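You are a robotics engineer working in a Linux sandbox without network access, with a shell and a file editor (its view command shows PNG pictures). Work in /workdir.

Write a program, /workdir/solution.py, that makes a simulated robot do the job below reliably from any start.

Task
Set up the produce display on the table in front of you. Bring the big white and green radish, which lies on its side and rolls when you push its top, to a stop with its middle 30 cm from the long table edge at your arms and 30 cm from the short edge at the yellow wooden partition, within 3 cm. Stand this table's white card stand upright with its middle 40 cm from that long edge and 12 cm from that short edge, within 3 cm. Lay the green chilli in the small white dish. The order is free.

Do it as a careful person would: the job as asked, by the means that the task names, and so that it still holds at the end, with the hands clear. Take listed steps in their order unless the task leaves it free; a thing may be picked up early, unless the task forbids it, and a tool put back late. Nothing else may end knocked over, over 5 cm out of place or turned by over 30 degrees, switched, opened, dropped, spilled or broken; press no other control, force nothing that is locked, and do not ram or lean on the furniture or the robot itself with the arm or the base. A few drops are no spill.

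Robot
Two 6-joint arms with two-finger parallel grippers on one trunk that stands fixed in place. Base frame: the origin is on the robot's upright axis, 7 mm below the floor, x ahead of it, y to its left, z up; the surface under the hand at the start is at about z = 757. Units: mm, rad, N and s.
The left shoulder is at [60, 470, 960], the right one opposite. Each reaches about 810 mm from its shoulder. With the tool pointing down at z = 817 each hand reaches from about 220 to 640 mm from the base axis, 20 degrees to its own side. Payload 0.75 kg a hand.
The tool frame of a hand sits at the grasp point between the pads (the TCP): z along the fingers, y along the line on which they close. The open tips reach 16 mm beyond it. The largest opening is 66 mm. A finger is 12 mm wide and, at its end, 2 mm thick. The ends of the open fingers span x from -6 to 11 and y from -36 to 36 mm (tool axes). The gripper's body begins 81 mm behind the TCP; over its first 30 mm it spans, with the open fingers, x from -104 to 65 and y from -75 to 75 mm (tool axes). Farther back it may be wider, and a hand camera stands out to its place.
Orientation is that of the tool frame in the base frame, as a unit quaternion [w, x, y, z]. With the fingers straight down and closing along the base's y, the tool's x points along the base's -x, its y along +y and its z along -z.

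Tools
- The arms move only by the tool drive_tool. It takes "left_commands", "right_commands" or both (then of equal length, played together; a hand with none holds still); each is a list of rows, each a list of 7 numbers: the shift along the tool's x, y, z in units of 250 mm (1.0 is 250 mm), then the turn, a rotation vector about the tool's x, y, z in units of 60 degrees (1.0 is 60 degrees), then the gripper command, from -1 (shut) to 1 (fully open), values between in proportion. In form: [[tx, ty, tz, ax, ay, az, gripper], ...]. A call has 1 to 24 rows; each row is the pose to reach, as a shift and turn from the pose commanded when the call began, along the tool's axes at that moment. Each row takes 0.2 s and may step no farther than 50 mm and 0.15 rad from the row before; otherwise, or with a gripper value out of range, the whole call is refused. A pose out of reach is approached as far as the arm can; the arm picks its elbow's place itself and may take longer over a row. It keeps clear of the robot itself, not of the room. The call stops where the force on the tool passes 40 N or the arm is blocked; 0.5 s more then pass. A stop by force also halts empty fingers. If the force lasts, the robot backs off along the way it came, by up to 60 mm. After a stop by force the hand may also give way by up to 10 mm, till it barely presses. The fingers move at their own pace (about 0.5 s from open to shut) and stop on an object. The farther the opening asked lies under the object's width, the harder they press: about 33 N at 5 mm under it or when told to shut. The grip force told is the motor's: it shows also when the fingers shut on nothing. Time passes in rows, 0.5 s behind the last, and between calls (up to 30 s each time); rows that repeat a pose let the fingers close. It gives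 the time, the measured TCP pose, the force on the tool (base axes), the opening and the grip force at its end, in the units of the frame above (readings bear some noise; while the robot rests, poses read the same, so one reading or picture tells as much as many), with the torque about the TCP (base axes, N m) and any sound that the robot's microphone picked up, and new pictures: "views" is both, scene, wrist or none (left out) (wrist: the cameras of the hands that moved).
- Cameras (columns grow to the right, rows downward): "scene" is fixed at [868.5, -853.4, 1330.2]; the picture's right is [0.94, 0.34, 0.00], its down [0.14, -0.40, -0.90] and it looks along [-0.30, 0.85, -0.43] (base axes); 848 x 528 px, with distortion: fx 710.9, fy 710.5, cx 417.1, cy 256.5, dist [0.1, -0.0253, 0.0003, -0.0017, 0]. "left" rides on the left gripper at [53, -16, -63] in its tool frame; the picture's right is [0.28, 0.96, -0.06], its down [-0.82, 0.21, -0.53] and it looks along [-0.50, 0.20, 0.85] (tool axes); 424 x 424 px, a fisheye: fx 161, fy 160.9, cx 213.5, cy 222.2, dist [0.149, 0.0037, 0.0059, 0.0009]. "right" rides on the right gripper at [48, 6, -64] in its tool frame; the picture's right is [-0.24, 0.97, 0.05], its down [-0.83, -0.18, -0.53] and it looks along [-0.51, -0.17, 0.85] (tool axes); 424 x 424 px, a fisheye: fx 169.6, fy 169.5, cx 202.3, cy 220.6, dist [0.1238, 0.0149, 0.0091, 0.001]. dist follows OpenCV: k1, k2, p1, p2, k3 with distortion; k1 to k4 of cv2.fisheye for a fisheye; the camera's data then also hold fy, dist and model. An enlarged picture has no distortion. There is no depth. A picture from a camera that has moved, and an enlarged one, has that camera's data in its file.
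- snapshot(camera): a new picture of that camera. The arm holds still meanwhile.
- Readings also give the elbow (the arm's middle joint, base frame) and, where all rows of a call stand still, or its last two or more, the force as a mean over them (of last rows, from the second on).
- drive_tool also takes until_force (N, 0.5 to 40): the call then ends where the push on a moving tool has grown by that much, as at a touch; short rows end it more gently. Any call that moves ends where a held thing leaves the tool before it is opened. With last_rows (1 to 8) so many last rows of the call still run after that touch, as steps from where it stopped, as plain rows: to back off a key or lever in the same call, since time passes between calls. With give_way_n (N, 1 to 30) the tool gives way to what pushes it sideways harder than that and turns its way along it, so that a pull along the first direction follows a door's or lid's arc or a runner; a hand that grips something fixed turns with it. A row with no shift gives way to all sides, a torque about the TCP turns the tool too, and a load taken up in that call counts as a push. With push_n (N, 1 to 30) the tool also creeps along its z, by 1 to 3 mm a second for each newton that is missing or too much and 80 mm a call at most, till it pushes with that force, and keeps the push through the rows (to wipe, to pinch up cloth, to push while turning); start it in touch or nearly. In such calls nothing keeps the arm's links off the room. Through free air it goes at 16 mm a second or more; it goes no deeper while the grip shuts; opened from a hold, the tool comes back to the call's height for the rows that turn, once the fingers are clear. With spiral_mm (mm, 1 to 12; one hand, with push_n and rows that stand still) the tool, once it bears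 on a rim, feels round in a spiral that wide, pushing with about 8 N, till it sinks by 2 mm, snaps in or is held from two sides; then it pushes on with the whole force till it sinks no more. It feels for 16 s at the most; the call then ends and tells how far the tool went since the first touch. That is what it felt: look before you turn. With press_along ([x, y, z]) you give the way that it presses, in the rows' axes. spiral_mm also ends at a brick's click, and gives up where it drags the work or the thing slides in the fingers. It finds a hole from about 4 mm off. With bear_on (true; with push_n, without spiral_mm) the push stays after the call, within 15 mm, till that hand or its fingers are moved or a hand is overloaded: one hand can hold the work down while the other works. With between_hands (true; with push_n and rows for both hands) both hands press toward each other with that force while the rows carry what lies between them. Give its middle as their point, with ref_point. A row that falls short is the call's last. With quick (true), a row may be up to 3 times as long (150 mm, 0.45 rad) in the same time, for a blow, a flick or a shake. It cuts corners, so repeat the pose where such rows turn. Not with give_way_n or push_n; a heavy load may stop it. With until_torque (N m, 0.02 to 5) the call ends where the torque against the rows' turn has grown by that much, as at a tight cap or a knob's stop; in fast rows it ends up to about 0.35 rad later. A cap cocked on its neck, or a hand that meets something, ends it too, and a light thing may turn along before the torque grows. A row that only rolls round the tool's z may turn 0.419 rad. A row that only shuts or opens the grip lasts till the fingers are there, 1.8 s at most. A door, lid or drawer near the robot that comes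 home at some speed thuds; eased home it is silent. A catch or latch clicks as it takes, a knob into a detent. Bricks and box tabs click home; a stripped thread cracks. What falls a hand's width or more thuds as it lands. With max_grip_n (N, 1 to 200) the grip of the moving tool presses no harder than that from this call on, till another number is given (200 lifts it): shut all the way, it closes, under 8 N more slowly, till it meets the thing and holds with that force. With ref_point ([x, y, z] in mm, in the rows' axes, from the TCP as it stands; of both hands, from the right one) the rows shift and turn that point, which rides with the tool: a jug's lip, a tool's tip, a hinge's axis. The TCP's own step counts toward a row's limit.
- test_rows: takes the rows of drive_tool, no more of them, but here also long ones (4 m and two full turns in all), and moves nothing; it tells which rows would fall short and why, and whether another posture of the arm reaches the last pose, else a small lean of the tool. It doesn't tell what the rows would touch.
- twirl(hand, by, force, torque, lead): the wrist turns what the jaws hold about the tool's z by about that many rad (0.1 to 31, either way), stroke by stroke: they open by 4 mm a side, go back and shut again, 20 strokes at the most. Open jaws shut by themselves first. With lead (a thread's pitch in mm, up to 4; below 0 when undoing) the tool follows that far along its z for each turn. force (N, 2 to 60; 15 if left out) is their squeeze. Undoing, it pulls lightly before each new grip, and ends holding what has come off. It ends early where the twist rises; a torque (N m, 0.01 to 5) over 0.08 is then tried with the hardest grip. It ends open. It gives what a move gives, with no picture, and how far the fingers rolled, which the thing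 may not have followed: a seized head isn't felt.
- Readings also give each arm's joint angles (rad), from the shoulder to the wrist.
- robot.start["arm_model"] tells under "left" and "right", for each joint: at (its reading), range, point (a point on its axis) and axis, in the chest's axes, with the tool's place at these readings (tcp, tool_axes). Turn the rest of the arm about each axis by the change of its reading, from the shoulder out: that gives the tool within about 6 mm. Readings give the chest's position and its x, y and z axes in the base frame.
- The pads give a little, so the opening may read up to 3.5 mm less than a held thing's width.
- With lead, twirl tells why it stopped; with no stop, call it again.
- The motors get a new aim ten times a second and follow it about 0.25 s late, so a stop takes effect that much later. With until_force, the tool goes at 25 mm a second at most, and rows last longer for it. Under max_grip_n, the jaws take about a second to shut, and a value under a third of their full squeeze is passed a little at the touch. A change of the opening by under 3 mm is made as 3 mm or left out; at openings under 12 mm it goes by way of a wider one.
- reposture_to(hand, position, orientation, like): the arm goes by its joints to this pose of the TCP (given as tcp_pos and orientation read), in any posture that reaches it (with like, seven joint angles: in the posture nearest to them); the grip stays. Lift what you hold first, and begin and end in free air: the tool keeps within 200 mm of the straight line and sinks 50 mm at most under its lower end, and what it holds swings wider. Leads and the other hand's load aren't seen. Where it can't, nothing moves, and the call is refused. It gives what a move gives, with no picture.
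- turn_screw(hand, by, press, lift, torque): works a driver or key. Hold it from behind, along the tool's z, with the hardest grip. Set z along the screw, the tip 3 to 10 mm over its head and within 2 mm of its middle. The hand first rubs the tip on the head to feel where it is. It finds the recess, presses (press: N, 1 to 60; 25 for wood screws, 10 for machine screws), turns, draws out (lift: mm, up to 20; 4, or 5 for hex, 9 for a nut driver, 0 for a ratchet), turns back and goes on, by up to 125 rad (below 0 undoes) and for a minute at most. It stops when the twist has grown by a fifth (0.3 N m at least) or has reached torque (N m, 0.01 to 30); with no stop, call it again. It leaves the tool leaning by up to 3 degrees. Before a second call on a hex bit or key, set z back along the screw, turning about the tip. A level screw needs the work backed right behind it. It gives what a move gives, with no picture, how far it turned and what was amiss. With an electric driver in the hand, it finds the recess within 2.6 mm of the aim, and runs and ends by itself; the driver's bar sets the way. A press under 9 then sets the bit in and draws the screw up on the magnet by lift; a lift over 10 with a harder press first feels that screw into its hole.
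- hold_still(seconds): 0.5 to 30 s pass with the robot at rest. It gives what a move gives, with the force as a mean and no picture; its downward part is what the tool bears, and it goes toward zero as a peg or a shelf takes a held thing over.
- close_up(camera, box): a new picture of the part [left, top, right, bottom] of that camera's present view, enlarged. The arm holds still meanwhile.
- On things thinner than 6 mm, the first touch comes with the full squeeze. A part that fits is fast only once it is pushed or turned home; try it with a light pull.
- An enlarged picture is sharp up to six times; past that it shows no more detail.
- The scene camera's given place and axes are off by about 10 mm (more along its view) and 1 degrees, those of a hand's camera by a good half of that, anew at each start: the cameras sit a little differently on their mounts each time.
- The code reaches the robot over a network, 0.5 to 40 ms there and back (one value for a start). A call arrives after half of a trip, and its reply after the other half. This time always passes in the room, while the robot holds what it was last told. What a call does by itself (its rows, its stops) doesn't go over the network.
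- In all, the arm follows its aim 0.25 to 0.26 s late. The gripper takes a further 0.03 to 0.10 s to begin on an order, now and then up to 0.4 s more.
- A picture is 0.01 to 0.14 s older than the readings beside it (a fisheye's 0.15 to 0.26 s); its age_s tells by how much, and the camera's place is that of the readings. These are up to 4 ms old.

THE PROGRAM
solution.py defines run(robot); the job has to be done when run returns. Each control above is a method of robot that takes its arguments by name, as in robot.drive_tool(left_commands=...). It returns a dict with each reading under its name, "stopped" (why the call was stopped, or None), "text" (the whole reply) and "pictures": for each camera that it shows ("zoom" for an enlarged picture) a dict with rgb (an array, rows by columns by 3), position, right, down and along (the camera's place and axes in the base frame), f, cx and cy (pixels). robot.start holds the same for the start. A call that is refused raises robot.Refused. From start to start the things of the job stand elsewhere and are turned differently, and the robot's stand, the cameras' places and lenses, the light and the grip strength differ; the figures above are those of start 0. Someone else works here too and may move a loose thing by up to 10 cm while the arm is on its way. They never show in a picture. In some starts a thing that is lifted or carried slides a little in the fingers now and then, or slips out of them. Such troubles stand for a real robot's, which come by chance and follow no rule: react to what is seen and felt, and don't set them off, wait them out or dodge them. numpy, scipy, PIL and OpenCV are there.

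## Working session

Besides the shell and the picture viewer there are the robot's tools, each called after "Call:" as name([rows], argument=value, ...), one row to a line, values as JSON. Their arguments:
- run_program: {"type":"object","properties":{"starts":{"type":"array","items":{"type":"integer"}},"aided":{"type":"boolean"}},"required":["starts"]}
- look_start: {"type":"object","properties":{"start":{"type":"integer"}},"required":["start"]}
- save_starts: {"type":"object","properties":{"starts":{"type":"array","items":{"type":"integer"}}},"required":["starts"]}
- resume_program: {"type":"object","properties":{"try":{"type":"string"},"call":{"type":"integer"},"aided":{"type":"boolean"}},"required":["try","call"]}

Start 0 reads:
t: 0.0
left_tcp_pos: [359.3, 215.0, 1067.3]
left_orientation: [-0.004, 0.001, 1.0, 0.004]
left_ft_force: [0.3, -0.5, -0.4]
left_moment: [-0.01, 0.03, -0.02]
left_grip_width: 66.0
left_gripper_force: 0.2
left_joint angles: [0.705, 0.124, 0.0, 1.393, 0.0, 1.639, 0.703]
left_elbow: [133.0, 407.7, 1250.0]
right_tcp_pos: [272.7, -98.2, 1078.7]
right_orientation: [-0.003, 0.0, 1.0, -0.004]
right_ft_force: [0.7, 0.2, 0.7]
right_moment: [-0.03, 0.01, 0.04]
right_grip_width: 66.0
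right_gripper_force: 0.0
right_joint angles: [1.051, 0.258, 0.0, 1.168, 0.003, 1.728, 1.049]
right_elbow: [127.1, -354.0, 1235.1]
chest position: [-0.1, 0.0, 960.0]
chest axes: [[1.0, -0.0005, 0.0], [0.0005, 1.0, 0.0], [0.0, 0.0, 1.0]]
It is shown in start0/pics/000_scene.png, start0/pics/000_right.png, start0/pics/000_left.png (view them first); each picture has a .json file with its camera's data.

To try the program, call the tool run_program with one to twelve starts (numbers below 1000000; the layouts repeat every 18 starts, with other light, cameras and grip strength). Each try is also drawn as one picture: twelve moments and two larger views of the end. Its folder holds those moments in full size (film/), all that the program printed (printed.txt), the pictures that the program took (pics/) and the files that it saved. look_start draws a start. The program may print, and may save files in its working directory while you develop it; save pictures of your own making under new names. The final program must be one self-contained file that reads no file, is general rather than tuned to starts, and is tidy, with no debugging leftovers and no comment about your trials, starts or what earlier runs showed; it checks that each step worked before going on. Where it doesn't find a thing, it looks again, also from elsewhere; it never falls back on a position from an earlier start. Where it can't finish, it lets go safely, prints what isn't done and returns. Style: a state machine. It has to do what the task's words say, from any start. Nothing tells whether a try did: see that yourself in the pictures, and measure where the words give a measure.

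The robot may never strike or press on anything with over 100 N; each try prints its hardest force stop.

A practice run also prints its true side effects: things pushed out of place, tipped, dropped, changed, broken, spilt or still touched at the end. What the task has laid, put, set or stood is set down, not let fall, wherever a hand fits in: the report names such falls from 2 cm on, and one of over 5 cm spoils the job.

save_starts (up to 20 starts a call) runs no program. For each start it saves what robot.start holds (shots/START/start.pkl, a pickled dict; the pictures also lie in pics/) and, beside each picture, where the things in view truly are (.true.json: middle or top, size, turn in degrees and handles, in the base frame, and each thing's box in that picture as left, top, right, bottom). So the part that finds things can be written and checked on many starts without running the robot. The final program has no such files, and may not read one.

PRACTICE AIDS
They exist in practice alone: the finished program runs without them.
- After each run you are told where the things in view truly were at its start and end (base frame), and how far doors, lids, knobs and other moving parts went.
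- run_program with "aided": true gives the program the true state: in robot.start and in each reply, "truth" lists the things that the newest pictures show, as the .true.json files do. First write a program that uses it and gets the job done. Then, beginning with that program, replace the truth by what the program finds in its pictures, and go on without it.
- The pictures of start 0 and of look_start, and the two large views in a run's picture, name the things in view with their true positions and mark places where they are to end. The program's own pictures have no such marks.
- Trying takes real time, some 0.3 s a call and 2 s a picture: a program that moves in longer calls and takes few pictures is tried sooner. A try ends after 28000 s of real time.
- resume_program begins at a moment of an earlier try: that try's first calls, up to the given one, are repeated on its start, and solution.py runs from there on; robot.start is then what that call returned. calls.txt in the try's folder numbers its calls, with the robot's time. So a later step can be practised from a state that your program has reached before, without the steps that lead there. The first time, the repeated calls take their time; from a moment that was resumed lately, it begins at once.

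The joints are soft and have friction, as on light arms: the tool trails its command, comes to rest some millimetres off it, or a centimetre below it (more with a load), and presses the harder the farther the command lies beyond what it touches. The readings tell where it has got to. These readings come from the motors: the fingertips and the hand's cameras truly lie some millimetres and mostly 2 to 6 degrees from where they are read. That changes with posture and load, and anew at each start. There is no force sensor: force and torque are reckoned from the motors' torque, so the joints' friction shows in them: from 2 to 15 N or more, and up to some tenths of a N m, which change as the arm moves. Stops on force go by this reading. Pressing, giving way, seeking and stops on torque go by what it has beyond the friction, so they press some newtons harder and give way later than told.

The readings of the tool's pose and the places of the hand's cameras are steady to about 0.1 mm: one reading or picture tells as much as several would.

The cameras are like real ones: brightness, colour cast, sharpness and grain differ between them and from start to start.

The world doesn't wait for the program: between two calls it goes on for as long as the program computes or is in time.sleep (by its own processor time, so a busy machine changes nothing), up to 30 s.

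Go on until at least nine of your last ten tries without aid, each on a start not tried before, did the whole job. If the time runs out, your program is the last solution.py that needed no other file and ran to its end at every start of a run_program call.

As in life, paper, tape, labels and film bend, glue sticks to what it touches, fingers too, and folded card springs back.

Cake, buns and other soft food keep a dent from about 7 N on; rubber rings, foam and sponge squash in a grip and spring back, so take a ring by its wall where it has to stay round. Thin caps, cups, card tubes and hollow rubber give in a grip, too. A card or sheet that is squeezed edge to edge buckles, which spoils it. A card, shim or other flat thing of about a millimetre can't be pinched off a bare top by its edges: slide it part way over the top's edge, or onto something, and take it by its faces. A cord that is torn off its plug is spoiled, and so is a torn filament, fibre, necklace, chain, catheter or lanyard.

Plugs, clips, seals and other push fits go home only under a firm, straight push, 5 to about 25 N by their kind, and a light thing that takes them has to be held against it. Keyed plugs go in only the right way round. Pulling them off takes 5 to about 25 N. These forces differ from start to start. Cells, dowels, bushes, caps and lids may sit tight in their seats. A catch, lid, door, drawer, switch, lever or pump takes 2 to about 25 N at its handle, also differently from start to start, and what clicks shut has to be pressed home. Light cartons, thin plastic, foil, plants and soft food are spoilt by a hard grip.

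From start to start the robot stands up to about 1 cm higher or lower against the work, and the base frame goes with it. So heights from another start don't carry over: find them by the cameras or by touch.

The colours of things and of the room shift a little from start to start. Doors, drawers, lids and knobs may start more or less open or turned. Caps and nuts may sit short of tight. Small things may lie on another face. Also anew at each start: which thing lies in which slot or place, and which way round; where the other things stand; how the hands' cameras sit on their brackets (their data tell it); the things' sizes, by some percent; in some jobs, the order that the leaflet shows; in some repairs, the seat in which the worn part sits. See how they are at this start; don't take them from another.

```bash
cd /workdir; ls -laR . | head -50; for f in start0/pics/*.json; do echo $f; cat $f; echo; done; nproc; free -g; python3 -V; pip list 2>/dev/null | head -50
```

```text
.:
total 16
drwxr-xr-x  4 agent agent 4096 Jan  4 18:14 .
drwxr-xr-x 22 root  root  4096 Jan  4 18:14 ..
drwxr-xr-x  2 agent agent 4096 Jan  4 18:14 pics
drwxr-xr-x  3 agent agent 4096 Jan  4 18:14 start0

./pics:
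total 8
drwxr-xr-x 2 agent agent 4096 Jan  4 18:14 .
drwxr-xr-x 4 agent agent 4096 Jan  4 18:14 ..

./start0:
total 12
drwxr-xr-x 3 agent agent 4096 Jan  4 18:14 .
drwxr-xr-x 4 agent agent 4096 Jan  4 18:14 ..
drwxr-xr-x 2 agent agent 4096 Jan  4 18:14 pics

./start0/pics:
total 1156
drwxr-xr-x 2 agent agent   4096 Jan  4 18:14 .
drwxr-xr-x 3 agent agent   4096 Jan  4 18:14 ..
-rw-r--r-- 1 agent agent    269 Jan  1  1970 000_left.json
-rw-r--r-- 1 agent agent 278031 Jan  1  1970 000_left.png
-rw-r--r-- 1 agent agent    270 Jan  1  1970 000_right.json
-rw-r--r-- 1 agent agent 259050 Jan  1  1970 000_right.png
-rw-r--r-- 1 agent agent    269 Jan  1  1970 000_scene.json
-rw-r--r-- 1 agent agent 618947 Jan  1  1970 000_scene.png
start0/pics/000_left.json
{"position": [306.2, 198.7, 1130.4], "right": [-0.2753, 0.9587, 0.0702], "down": [0.8275, 0.1992, 0.525], "along": [0.4894, 0.2027, -0.8482], "f": 161.0, "cx": 213.5, "cy": 222.2, "fy": 160.9, "dist": [0.149, 0.0037, 0.0059, 0.0009], "model": "fisheye", "age_s": 0.209}
start0/pics/000_right.json
{"position": [223.2, -90.9, 1143.0], "right": [0.24, 0.9686, -0.0646], "down": [0.8313, -0.1707, 0.5288], "along": [0.5013, -0.1806, -0.8462], "f": 169.6, "cx": 202.3, "cy": 220.6, "fy": 169.5, "dist": [0.1238, 0.0149, 0.0091, 0.001], "model": "fisheye", "age_s": 0.227}
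start0/pics/000_scene.json
{"position": [868.5, -853.4, 1330.2], "right": [0.9422, 0.335, 0.0], "down": [0.1439, -0.4049, -0.903], "along": [-0.3025, 0.8508, -0.4297], "f": 710.9, "cx": 417.1, "cy": 256.5, "fy": 710.5, "dist": [0.1, -0.0253, 0.0003, -0.0017, 0], "model": "radial", "age_s": 0.03}
2
               total        used        free      shared  buff/cache   available
Mem:               3           0           3           0           0           3
Swap:              0           0           0
Python 3.13.15
```

View /workdir/start0/pics/000_scene.png

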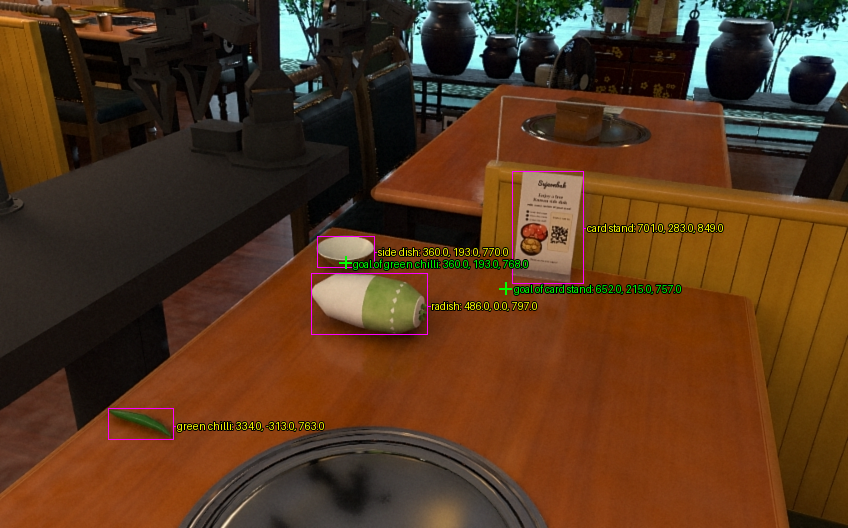

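View /workdir/start0/pics/000_right.png

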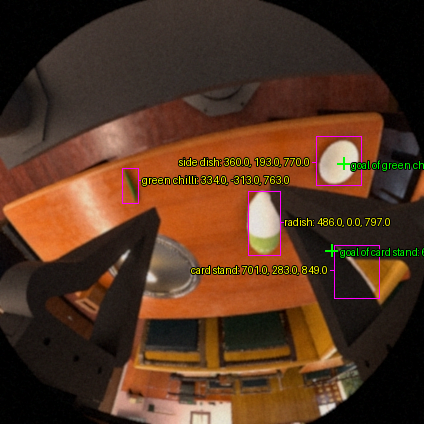

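View /workdir/start0/pics/000_left.png

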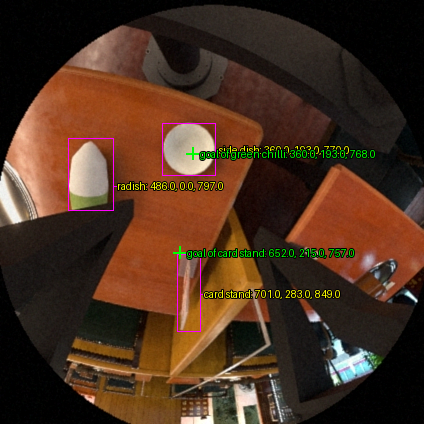

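Call:
save_starts(starts=[0,1,2,3,4,5,6,7,8,9,10,11,12,13,14,15,16,17])

```text
shots/0: start.pkl, pics/000_scene.true.json, pics/000_right.true.json, pics/000_left.true.json
shots/1: start.pkl, pics/000_scene.true.json, pics/000_right.true.json, pics/000_left.true.json
shots/2: start.pkl, pics/000_scene.true.json, pics/000_right.true.json, pics/000_left.true.json
shots/3: start.pkl, pics/000_scene.true.json, pics/000_right.true.json, pics/000_left.true.json
shots/4: start.pkl, pics/000_scene.true.json, pics/000_right.true.json, pics/000_left.true.json
shots/5: start.pkl, pics/000_scene.true.json, pics/000_right.true.json, pics/000_left.true.json
shots/6: start.pkl, pics/000_scene.true.json, pics/000_right.true.json, pics/000_left.true.json
shots/7: start.pkl, pics/000_scene.true.json, pics/000_right.true.json, pics/000_left.true.json
shots/8: start.pkl, pics/000_scene.true.json, pics/000_right.true.json, pics/000_left.true.json
shots/9: start.pkl, pics/000_scene.true.json, pics/000_right.true.json, pics/000_left.true.json
shots/10: start.pkl, pics/000_scene.true.json, pics/000_right.true.json, pics/000_left.true.json
shots/11: start.pkl, pics/000_scene.true.json, pics/000_right.true.json, pics/000_left.true.json
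shots/12: start.pkl, pics/000_scene.true.json, pics/000_right.true.json, pics/000_left.true.json
shots/13: start.pkl, pics/000_scene.true.json, pics/000_right.true.json, pics/000_left.true.json
shots/14: start.pkl, pics/000_scene.true.json, pics/000_right.true.json, pics/000_left.true.json
shots/15: start.pkl, pics/000_scene.true.json, pics/000_right.true.json, pics/000_left.true.json
shots/16: start.pkl, pics/000_scene.true.json, pics/000_right.true.json, pics/000_left.true.json
shots/17: start.pkl, pics/000_scene.true.json, pics/000_right.true.json, pics/000_left.true.json
```

Call:
look_start(start=1)

```text
t: 0.0
left_tcp_pos: [445.7, 357.1, 1021.8]
left_orientation: [-0.005, 0.0, 1.0, 0.002]
left_ft_force: [0.0, -0.3, -0.8]
left_moment: [0.02, -0.02, -0.02]
left_grip_width: 66.0
left_gripper_force: 0.1
left_joint angles: [0.284, 0.157, 0.0, 1.499, -0.002, 1.499, 0.284]
left_elbow: [161.1, 439.9, 1247.0]
right_tcp_pos: [278.5, -82.4, 1053.3]
right_orientation: [-0.003, 0.0, 1.0, -0.006]
right_ft_force: [-0.9, 0.1, -0.1]
right_moment: [0.01, -0.01, -0.01]
right_grip_width: 66.0
right_gripper_force: 0.0
right_joint angles: [1.058, 0.312, 0.0, 1.173, -0.002, 1.67, 1.058]
right_elbow: [133.0, -340.0, 1226.8]
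chest position: [0.1, -0.1, 959.9]
chest axes: [[1.0, 0.0, 0.0], [0.0, 1.0, 0.0], [0.0, 0.0, 1.0]]
pictures: runs/002_start1/pics/000_scene.png, runs/002_start1/pics/000_right.png, runs/002_start1/pics/000_left.png
```

```bash
cd /workdir; ls shots/0 shots/0/pics; cat shots/0/pics/*.true.json; python3 -c "
import pickle,numpy as np
d=pickle.load(open('shots/0/start.pkl','rb'))
for k,v in d.items():
    if k=='pictures':
        for c,p in v.items(): print(c,{a:(b if a!='rgb' else b.shape) for a,b in p.items()})
    else: print(k,repr(v))
import cv2,scipy;print(cv2.__version__,scipy.__version__,np.__version__)
"; python3 -c "import matplotlib"; python3 -c "import torch"; python3 -c "import sklearn"; python3 -c "import skimage"; which gcc
```

```text
shots/0:
pics
start.pkl

shots/0/pics:
000_left.json
000_left.png
000_left.true.json
000_right.json
000_right.png
000_right.true.json
000_scene.json
000_scene.png
000_scene.true.json
{"time_s": 0.0, "things": [{"name": "radish", "centre": [486.0, 0.0, 797.0], "size": [175.0, 80.0, 82.0], "yaw": 0.0, "tilt": 0, "foot_top_z": [757.0, 838.0], "box": [68, 138, 113, 210]}, {"name": "table two inner end", "top": [653.0, 70.0, 757.0], "size": [680.0, 440.0], "yaw": -180.0}, {"name": "card stand", "centre": [701.0, 283.0, 849.0], "size": [100.0, 53.0, 184.0], "yaw": 6.0, "tilt": 0, "foot_top_z": [757.0, 941.0], "box": [177, 254, 200, 331]}, {"name": "green chilli", "centre": [334.0, -313.0, 763.0], "size": [88.0, 14.0, 12.0], "yaw": -4.0, "tilt": 0, "foot_top_z": [757.0, 769.0]}, {"name": "side dish", "centre": [360.0, 193.0, 770.0], "size": [102.0, 97.0, 27.0], "yaw": 143.0, "tilt": 0, "foot_top_z": [757.0, 784.0], "box": [162, 123, 215, 175]}]}{"time_s": 0.0, "things": [{"name": "radish", "centre": [486.0, 0.0, 797.0], "size": [175.0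, 80.0, 82.0], "yaw": 0.0, "tilt": 0, "foot_top_z": [757.0, 838.0], "box": [248, 191, 280, 255]}, {"name": "table two inner end", "top": [653.0, 70.0, 757.0], "size": [680.0, 440.0], "yaw": -180.0}, {"name": "card stand", "centre": [701.0, 283.0, 849.0], "size": [100.0, 53.0, 184.0], "yaw": 6.0, "tilt": 0, "foot_top_z": [757.0, 941.0], "box": [334, 245, 379, 298]}, {"name": "green chilli", "centre": [334.0, -313.0, 763.0], "size": [88.0, 14.0, 12.0], "yaw": -4.0, "tilt": 0, "foot_top_z": [757.0, 769.0], "box": [122, 168, 138, 203]}, {"name": "side dish", "centre": [360.0, 193.0, 770.0], "size": [102.0, 97.0, 27.0], "yaw": 143.0, "tilt": 0, "foot_top_z": [757.0, 784.0], "box": [316, 136, 361, 185]}]}{"time_s": 0.0, "things": [{"name": "radish", "centre": [486.0, 0.0, 797.0], "size": [175.0, 80.0, 82.0], "yaw": 0.0, "tilt": 0, "foot_top_z": [757.0, 838.0], "box": [311, 273, 427, 334]}, {"name": "table two inner end", "top": [653.0, 70.0, 757.0], "size": [680.0, 440.0], "yaw": -180.0}, {"name": "card stand", "centre": [701.0, 283.0, 849.0], "size": [100.0, 53.0, 184.0], "yaw": 6.0, "tilt": 0, "foot_top_z": [757.0, 941.0], "box": [512, 171, 583, 283]}, {"name": "green chilli", "centre": [334.0, -313.0, 763.0], "size": [88.0, 14.0, 12.0], "yaw": -4.0, "tilt": 0, "foot_top_z": [757.0, 769.0], "box": [108, 408, 173, 439]}, {"name": "side dish", "centre": [360.0, 193.0, 770.0], "size": [102.0, 97.0, 27.0], "yaw": 143.0, "tilt": 0, "foot_top_z": [757.0, 784.0], "box": [317, 236, 374, 267]}]}stopped None
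text 't: 0.0\nleft_tcp_pos: [359.3, 215.0, 1067.3]\nleft_orientation: [-0.004, 0.001, 1.0, 0.004]\nleft_ft_force: [0.3, -0.5, -0.4]\nleft_moment: [-0.01, 0.03, -0.02]\nleft_grip_width: 66.0\nleft_gripper_force: 0.2\nleft_joint angles: [0.705, 0.124, 0.0, 1.393, 0.0, 1.639, 0.703]\nleft_elbow: [133.0, 407.7, 1250.0]\nright_tcp_pos: [272.7, -98.2, 1078.7]\nright_orientation: [-0.003, 0.0, 1.0, -0.004]\nright_ft_force: [0.7, 0.2, 0.7]\nright_moment: [-0.03, 0.01, 0.04]\nright_grip_width: 66.0\nright_gripper_force: 0.0\nright_joint angles: [1.051, 0.258, 0.0, 1.168, 0.003, 1.728, 1.049]\nright_elbow: [127.1, -354.0, 1235.1]\nchest position: [-0.1, 0.0, 960.0]\nchest axes: [[1.0, -0.0005, 0.0], [0.0005, 1.0, 0.0], [0.0, 0.0, 1.0]]'
t 0.0
left_tcp_pos [359.3, 215.0, 1067.3]
left_orientation [-0.004, 0.001, 1.0, 0.004]
left_ft_force [0.3, -0.5, -0.4]
left_moment [-0.01, 0.03, -0.02]
left_grip_width 66.0
left_gripper_force 0.2
left_joint angles [0.705, 0.124, 0.0, 1.393, 0.0, 1.639, 0.703]
left_elbow [133.0, 407.7, 1250.0]
right_tcp_pos [272.7, -98.2, 1078.7]
right_orientation [-0.003, 0.0, 1.0, -0.004]
right_ft_force [0.7, 0.2, 0.7]
right_moment [-0.03, 0.01, 0.04]
right_grip_width 66.0
right_gripper_force 0.0
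right_joint angles [1.051, 0.258, 0.0, 1.168, 0.003, 1.728, 1.049]
right_elbow [127.1, -354.0, 1235.1]
chest position [-0.1, 0.0, 960.0]
chest axes [[1.0, -0.0005, 0.0], [0.0005, 1.0, 0.0], [0.0, 0.0, 1.0]]
scene {'position': array([ 868.5, -853.4, 1330.2]), 'right': array([0.9422, 0.335 , 0.    ]), 'down': array([ 0.1439, -0.4049, -0.903 ]), 'along': array([-0.3025,  0.8508, -0.4297]), 'f': 710.9, 'cx': 417.1, 'cy': 256.5, 'fy': 710.5, 'dist': array([ 0.1   , -0.0253,  0.0003, -0.0017,  0.    ]), 'model': 'radial', 'age_s': 0.03, 'rgb': (528, 848, 3)}
right {'position': array([ 223.2,  -90.9, 1143. ]), 'right': array([ 0.24  ,  0.9686, -0.0646]), 'down': array([ 0.8313, -0.1707,  0.5288]), 'along': array([ 0.5013, -0.1806, -0.8462]), 'f': 169.6, 'cx': 202.3, 'cy': 220.6, 'fy': 169.5, 'dist': array([0.1238, 0.0149, 0.0091, 0.001 ]), 'model': 'fisheye', 'age_s': 0.227, 'rgb': (424, 424, 3)}
left {'position': array([ 306.2,  198.7, 1130.4]), 'right': array([-0.2753,  0.9587,  0.0702]), 'down': array([0.8275, 0.1992, 0.525 ]), 'along': array([ 0.4894,  0.2027, -0.8482]), 'f': 161.0, 'cx': 213.5, 'cy': 222.2, 'fy': 160.9, 'dist': array([0.149 , 0.0037, 0.0059, 0.0009]), 'model': 'fisheye', 'age_s': 0.209, 'rgb': (424, 424, 3)}
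arm_model {'left': {'at': [0.70564, 0.12322, 0.0, 1.3919, -0.00052, 1.63921, 0.70389], 'range': [[-3.05433, 3.05433], [-1.81514, 1.22173], [0.0, 0.0], [0.03491, 3.10669], [-3.05433, 3.05433], [-1.8326, 2.19911], [-3.05433, 3.05433]], 'point': [[60.0, 470.0, -48.0], [60.0, 470.0, 0.0], [60.0, 470.0, 0.0], [133.1, 407.8, 290.4], [285.1, 278.2, 301.5], [361.1, 213.5, 307.1], [360.1, 214.4, 202.3]], 'axis': [[0.0, 0.0, -1.0], [0.6485, 0.7612, 0.0], [0.0, 0.0, 0.0], [0.6485, 0.7612, 0.0], [-0.76, 0.6475, -0.0556], [0.6485, 0.7612, 0.0006], [0.0094, -0.0087, 0.9999]], 'slides': [False, False, False, False, False, False, False], 'tcp': [359.3, 215.2, 107.3], 'tool_axes': [[-1.0, 0.0008, 0.0086], [0.0009, 1.0, 0.0087], [-0.0086, 0.0087, -0.9999]]}, 'right': {'at': [1.04982, 0.25761, 0.0, 1.16815, 0.00262, 1.7284, 1.04842], 'range': [[-3.05433, 3.05433], [-1.81514, 1.22173], [0.0, 0.0], [0.03491, 3.10669], [-3.05433, 3.05433], [-1.8326, 2.19911], [-3.05433, 3.05433]], 'point': [[60.0, -470.0, -48.1], [60.0, -470.0, 0.0], [60.0, -470.0, 0.0], [126.7, -353.8, 274.9], [225.2, -182.1, 303.9], [274.4, -96.3, 318.3], [273.5, -97.3, 213.6]], 'axis': [[0.0, 0.0, 1.0], [-0.8674, 0.4977, 0.0], [0.0, 0.0, 0.0], [-0.8674, 0.4977, 0.0], [0.4924, 0.8582, 0.1446], [-0.8676, 0.4973, 0.0026], [-0.0084, -0.0094, -0.9999]], 'slides': [False, False, False, False, False, False, False], 'tcp': [272.8, -98.2, 118.6], 'tool_axes': [[-1.0, -0.0011, 0.0077], [-0.0011, 1.0, -0.0094], [-0.0076, -0.0094, -0.9999]]}}
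4.12.0 1.16.1 2.3.5Traceback (most recent call last):
  File "<string>", line 1, in <module>
    import matplotlib
ModuleNotFoundError: No module named 'matplotlib'
Traceback (most recent call last):
  File "<string>", line 1, in <module>
    import torch
ModuleNotFoundError: No module named 'torch'
Traceback (most recent call last):
  File "<string>", line 1, in <module>
    import sklearn
ModuleNotFoundError: No module named 'sklearn'
Traceback (most recent call last):
  File "<string>", line 1, in <module>
    import skimage
ModuleNotFoundError: No module named 'skimage'
which: no gcc in (/usr/local/sbin:/usr/local/bin:/usr/sbin:/usr/bin:/sbin:/bin)
```

View /workdir/runs/002_start1/pics/000_scene.png

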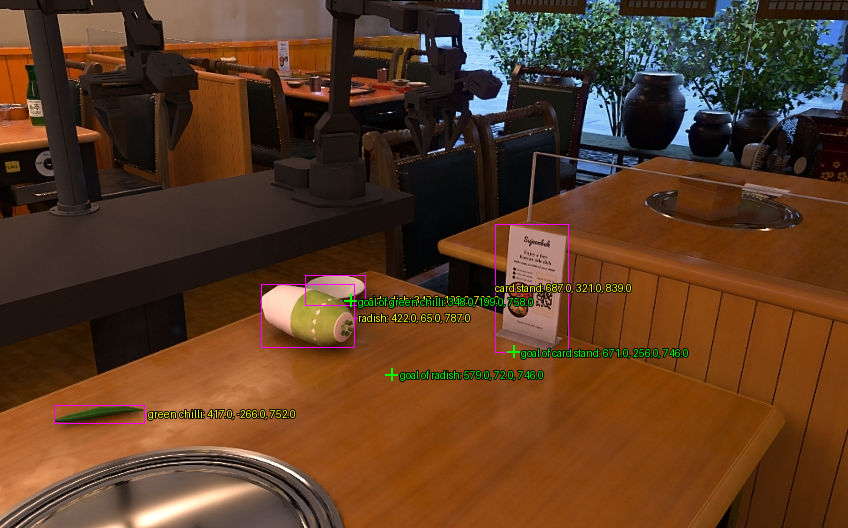

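```bash
cd /workdir; mkdir -p dev out; cat > dev/overview.py <<'E'
import json,pickle,numpy as np,cv2,sys
S=range(18)
for s in S:
    d=pickle.load(open(f'shots/{s}/start.pkl','rb'))
    T={}
    for c in ['scene','left','right']:
        for t in json.load(open(f'shots/{s}/pics/000_{c}.true.json'))['things']: T[t['name']]=t
    print(s,'L',d['left_tcp_pos'],'R',d['right_tcp_pos'],'cam',d['pictures']['scene']['position'],d['pictures']['scene']['f'])
    for n,t in T.items(): print('    ',n,t.get('centre',t.get('top')),t['size'],t['yaw'],t.get('tilt'),t.get('foot_top_z'))
for k in range(3):
    ims=[cv2.imread(f'shots/{s}/pics/000_scene.png') for s in range(6*k,6*k+6)]
    cv2.imwrite(f'out/scene{k}.png',np.vstack([np.hstack(ims[i:i+2]) for i in (0,2,4)]))
for c in ['left','right']:
  for k in range(2):
    ims=[cv2.imread(f'shots/{s}/pics/000_{c}.png') for s in range(9*k,9*k+9)]
    cv2.imwrite(f'out/{c}{k}.png',np.vstack([np.hstack(ims[i:i+3]) for i in (0,3,6)]))
E
python3 dev/overview.py
```

```text
0 L [359.3, 215.0, 1067.3] R [272.7, -98.2, 1078.7] cam [ 868.5 -853.4 1330.2] 710.9
     radish [486.0, 0.0, 797.0] [175.0, 80.0, 82.0] 0.0 0 [757.0, 838.0]
     table two inner end [653.0, 70.0, 757.0] [680.0, 440.0] -180.0 None None
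     card stand [701.0, 283.0, 849.0] [100.0, 53.0, 184.0] 6.0 0 [757.0, 941.0]
     green chilli [334.0, -313.0, 763.0] [88.0, 14.0, 12.0] -4.0 0 [757.0, 769.0]
     side dish [360.0, 193.0, 770.0] [102.0, 97.0, 27.0] 143.0 0 [757.0, 784.0]
1 L [445.7, 357.1, 1021.8] R [278.5, -82.4, 1053.3] cam [1253.4 -605.9 1281. ] 718.0
     radish [422.0, 65.0, 787.0] [177.0, 81.0, 83.0] 7.0 0 [746.0, 829.0]
     table two inner end [677.0, 111.0, 746.0] [680.0, 440.0] -177.0 None None
     card stand [687.0, 321.0, 839.0] [97.0, 53.0, 186.0] 9.0 0 [746.0, 932.0]
     green chilli [417.0, -266.0, 752.0] [93.0, 15.0, 13.0] 62.0 0 [746.0, 759.0]
     side dish [348.0, 199.0, 760.0] [108.0, 103.0, 29.0] 151.0 0 [746.0, 775.0]
     laminated card [581.0, 680.0, 746.0] [120.0, 170.0, 1.0] -2.0 0 [746.0, 747.0]
2 L [322.0, 303.9, 1035.3] R [289.2, -14.3, 1017.5] cam [ 582.2 -851.2 1268.8] 725.2
     radish [399.0, 29.0, 793.0] [177.0, 81.0, 83.0] -4.0 0 [751.0, 835.0]
     table two inner end [595.0, 175.0, 752.0] [680.0, 440.0] -175.0 None None
     card stand [683.0, 330.0, 844.0] [100.0, 54.0, 185.0] 2.0 0 [751.0, 937.0]
     green chilli [373.0, -209.0, 758.0] [87.0, 14.0, 12.0] -62.0 0 [751.0, 764.0]
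     side dish [319.0, 241.0, 765.0] [101.0, 96.0, 27.0] -49.0 0 [751.0, 778.0]
3 L [284.5, -54.1, 951.1] R [282.9, -431.2, 1045.2] cam [ 593.8  425.3 1288.3] 696.9
     radish [421.0, -346.0, 801.0] [184.0, 84.0, 86.0] -42.0 0 [758.0, 844.0]
     table two inner end [577.0, -481.0, 758.0] [680.0, 440.0] 138.0 None None
     card stand [681.0, -413.0, 848.0] [104.0, 53.0, 179.0] -36.0 0 [758.0, 937.0]
     green chilli [323.0, -584.0, 764.0] [88.0, 14.0, 12.0] 80.0 0 [758.0, 770.0]
     side dish [481.0, -221.0, 772.0] [103.0, 98.0, 28.0] -112.0 0 [758.0, 786.0]
4 L [303.4, 183.3, 1071.8] R [349.1, -54.8, 982.8] cam [1006.4 -706.8 1292.1] 718.0
     radish [430.0, 4.0, 797.0] [174.0, 80.0, 81.0] 1.0 0 [756.0, 838.0]
     table two inner end [637.0, 64.0, 756.0] [680.0, 440.0] -179.0 None None
     card stand [644.0, 256.0, 849.0] [100.0, 55.0, 185.0] 7.0 0 [756.0, 942.0]
     green chilli [310.0, -161.0, 763.0] [86.0, 14.0, 12.0] 122.0 0 [756.0, 769.0]
     side dish [378.0, 214.0, 770.0] [100.0, 95.0, 27.0] 63.0 0 [756.0, 783.0]
5 L [390.3, 245.7, 1027.8] R [351.5, -686.7, 1002.3] cam [ 1032.3 -1084.2  1332.4] 657.3
     radish [492.0, -41.0, 799.0] [191.0, 87.0, 89.0] -5.0 0 [754.0, 844.0]
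     table two inner end [641.0, 32.0, 754.0] [680.0, 440.0] 175.0 None None
     card stand [689.0, 251.0, 847.0] [101.0, 56.0, 186.0] 1.0 0 [754.0, 940.0]
     green chilli [332.0, -141.0, 761.0] [93.0, 15.0, 13.0] 54.0 0 [754.0, 767.0]
     side dish [332.0, 82.0, 769.0] [108.0, 103.0, 29.0] 106.0 0 [754.0, 783.0]
     tissue box [672.0, -764.0, 803.0] [112.0, 112.0, 98.0] 11.0 0 [754.0, 852.0]
     grill cover [600.0, -431.0, 764.0] [326.0, 326.0, 35.0] 175.0 0 [746.0, 781.0]
6 L [361.5, 209.9, 1019.9] R [351.1, -41.0, 1001.3] cam [ 214.8 -889.9 1067.6] 696.9
     radish [425.0, -3.0, 794.0] [198.0, 91.0, 93.0] 2.0 0 [748.0, 841.0]
     table two inner end [653.0, 121.0, 748.0] [680.0, 440.0] -178.0 None None
     card stand [701.0, 298.0, 839.0] [98.0, 56.0, 182.0] 8.0 0 [748.0, 931.0]
     green chilli [327.0, -220.0, 754.0] [86.0, 14.0, 12.0] -148.0 0 [748.0, 760.0]
     side dish [321.0, 226.0, 762.0] [100.0, 95.0, 27.0] 73.0 0 [748.0, 775.0]
7 L [411.0, 277.0, 1010.9] R [343.7, -82.0, 1004.3] cam [  904.6 -1136.6  1243.4] 710.9
     radish [392.0, -77.0, 799.0] [195.0, 89.0, 91.0] 10.0 0 [753.0, 845.0]
     table two inner end [562.0, 87.0, 753.0] [680.0, 440.0] -176.0 None None
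     card stand [669.0, 272.0, 846.0] [99.0, 54.0, 185.0] 23.0 0 [753.0, 938.0]
     green chilli [329.0, -183.0, 759.0] [87.0, 14.0, 12.0] 41.0 0 [753.0, 765.0]
     side dish [315.0, 227.0, 767.0] [101.0, 96.0, 27.0] -56.0 0 [753.0, 780.0]
8 L [381.0, 290.1, 1071.6] R [344.6, -79.5, 967.8] cam [  264.5 -1222.1  1335.6] 703.9
     radish [469.0, -60.0, 794.0] [175.0, 80.0, 82.0] 13.0 0 [753.0, 835.0]
     table two inner end [659.0, 120.0, 753.0] [680.0, 440.0] 179.0 None None
     card stand [730.0, 257.0, 839.0] [102.0, 55.0, 174.0] 5.0 0 [753.0, 926.0]
     green chilli [409.0, -220.0, 759.0] [87.0, 14.0, 12.0] -132.0 0 [753.0, 765.0]
     side dish [334.0, 225.0, 766.0] [101.0, 96.0, 27.0] 110.0 0 [753.0, 780.0]
9 L [423.7, 323.7, 984.1] R [287.1, -42.1, 1048.9] cam [ 598.9 -897.8 1202.6] 710.9
     radish [413.0, -21.0, 797.0] [200.0, 91.0, 94.0] 14.0 0 [750.0, 843.0]
     table two inner end [676.0, 139.0, 750.0] [680.0, 440.0] -175.0 None None
     card stand [628.0, 353.0, 839.0] [103.0, 52.0, 179.0] 15.0 0 [750.0, 929.0]
     green chilli [402.0, -247.0, 756.0] [89.0, 14.0, 12.0] 19.0 0 [750.0, 762.0]
     side dish [333.0, 205.0, 764.0] [103.0, 98.0, 28.0] -62.0 0 [750.0, 777.0]
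10 L [461.8, 370.2, 964.2] R [281.3, -69.6, 939.9] cam [  849.8 -1183.8  1147.2] 732.4
     radish [452.0, 30.0, 787.0] [180.0, 82.0, 84.0] 2.0 0 [745.0, 829.0]
     table two inner end [622.0, 138.0, 745.0] [680.0, 440.0] -178.0 None None
     card stand [594.0, 320.0, 834.0] [101.0, 55.0, 177.0] 8.0 0 [745.0, 922.0]
     green chilli [416.0, -162.0, 751.0] [92.0, 15.0, 13.0] -46.0 0 [745.0, 758.0]
     side dish [313.0, 184.0, 759.0] [106.0, 101.0, 29.0] -161.0 0 [745.0, 774.0]
     laminated card [533.0, 708.0, 745.0] [120.0, 170.0, 1.0] -3.0 0 [745.0, 746.0]
11 L [407.3, 278.8, 970.9] R [278.7, -81.4, 1075.4] cam [ 717.4 -824.1 1292.9] 696.9
     radish [365.0, -58.0, 798.0] [191.0, 87.0, 89.0] 7.0 0 [753.0, 842.0]
     table two inner end [636.0, 75.0, 753.0] [680.0, 440.0] 177.0 None None
     card stand [698.0, 243.0, 842.0] [104.0, 53.0, 178.0] 3.0 0 [753.0, 931.0]
     green chilli [484.0, -171.0, 759.0] [90.0, 14.0, 13.0] 156.0 0 [753.0, 766.0]
     side dish [343.0, 124.0, 767.0] [104.0, 99.0, 28.0] 136.0 0 [753.0, 781.0]
12 L [418.1, 324.5, 1018.9] R [352.0, -36.7, 995.9] cam [ 762.3 -766.3 1171.8] 696.9
     radish [375.0, 84.0, 789.0] [180.0, 82.0, 84.0] 23.0 0 [747.0, 831.0]
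     table two inner end [618.0, 153.0, 747.0] [680.0, 440.0] -173.0 None None
     card stand [681.0, 305.0, 840.0] [103.0, 53.0, 185.0] 13.0 0 [747.0, 932.0]
     green chilli [343.0, -137.0, 753.0] [87.0, 14.0, 12.0] -163.0 0 [747.0, 759.0]
     side dish [336.0, 292.0, 761.0] [101.0, 96.0, 27.0] -155.0 0 [747.0, 774.0]
13 L [363.9, 205.4, 1047.7] R [333.0, -121.1, 1050.5] cam [  82.3  800.6 1249.7] 732.4
     radish [364.0, 3.0, 799.0] [180.0, 82.0, 84.0] -6.0 0 [757.0, 841.0]
     table two inner end [599.0, -3.0, 756.0] [680.0, 440.0] 174.0 None None
     card stand [620.0, 104.0, 849.0] [102.0, 56.0, 186.0] 0.0 0 [756.0, 942.0]
     green chilli [278.0, -143.0, 763.0] [92.0, 15.0, 13.0] 115.0 0 [756.0, 769.0]
     side dish [323.0, 127.0, 771.0] [107.0, 102.0, 29.0] 131.0 0 [756.0, 785.0]
14 L [348.6, 290.6, 964.6] R [350.4, -46.7, 984.7] cam [ 264.3 -847.  1066. ] 710.9
     radish [375.0, 42.0, 782.0] [176.0, 80.0, 82.0] 4.0 0 [741.0, 823.0]
     table two inner end [567.0, 82.0, 741.0] [680.0, 440.0] -176.0 None None
     card stand [568.0, 198.0, 828.0] [101.0, 52.0, 173.0] 10.0 0 [741.0, 914.0]
     green chilli [433.0, -149.0, 748.0] [91.0, 15.0, 13.0] 118.0 0 [741.0, 754.0]
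     side dish [311.0, 224.0, 755.0] [106.0, 100.0, 28.0] 159.0 0 [741.0, 770.0]
     laminated card [456.0, 647.0, 741.0] [120.0, 170.0, 1.0] -1.0 0 [741.0, 742.0]
15 L [435.7, 246.0, 995.2] R [346.0, -74.9, 1001.8] cam [ 752.2 -834.7 1240.1] 710.9
     radish [424.0, -46.0, 789.0] [198.0, 91.0, 93.0] -3.0 0 [743.0, 836.0]
     table two inner end [581.0, 33.0, 743.0] [680.0, 440.0] 177.0 None None
     card stand [601.0, 228.0, 833.0] [99.0, 52.0, 180.0] 3.0 0 [743.0, 922.0]
     green chilli [336.0, -184.0, 749.0] [86.0, 14.0, 12.0] 147.0 0 [743.0, 755.0]
     side dish [312.0, 117.0, 756.0] [100.0, 95.0, 27.0] -98.0 0 [743.0, 770.0]
     laminated card [537.0, 607.0, 743.0] [120.0, 170.0, 1.0] -8.0 0 [743.0, 743.0]
16 L [308.6, 175.2, 1068.6] R [345.5, -75.6, 1004.0] cam [ 462.3 -886.4 1316.3] 732.4
     radish [383.0, -11.0, 789.0] [180.0, 82.0, 84.0] 2.0 0 [746.0, 831.0]
     table two inner end [640.0, 94.0, 746.0] [680.0, 440.0] 178.0 None None
     card stand [759.0, 297.0, 836.0] [102.0, 56.0, 180.0] 17.0 0 [746.0, 926.0]
     green chilli [325.0, -255.0, 753.0] [87.0, 14.0, 12.0] -87.0 0 [746.0, 759.0]
     side dish [346.0, 137.0, 760.0] [101.0, 96.0, 27.0] -36.0 0 [746.0, 773.0]
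17 L [374.2, 344.3, 1078.7] R [290.1, -3.7, 1041.1] cam [ 220.6  970.5 1267.7] 718.0
     radish [388.0, 203.0, 800.0] [185.0, 85.0, 87.0] -19.0 0 [757.0, 843.0]
     table two inner end [693.0, 167.0, 757.0] [680.0, 440.0] 173.0 None None
     card stand [747.0, 314.0, 847.0] [103.0, 54.0, 180.0] -1.0 0 [757.0, 937.0]
     green chilli [399.0, -105.0, 763.0] [88.0, 14.0, 12.0] 22.0 0 [757.0, 769.0]
     side dish [403.0, 397.0, 771.0] [103.0, 97.0, 28.0] -98.0 0 [757.0, 784.0]
```

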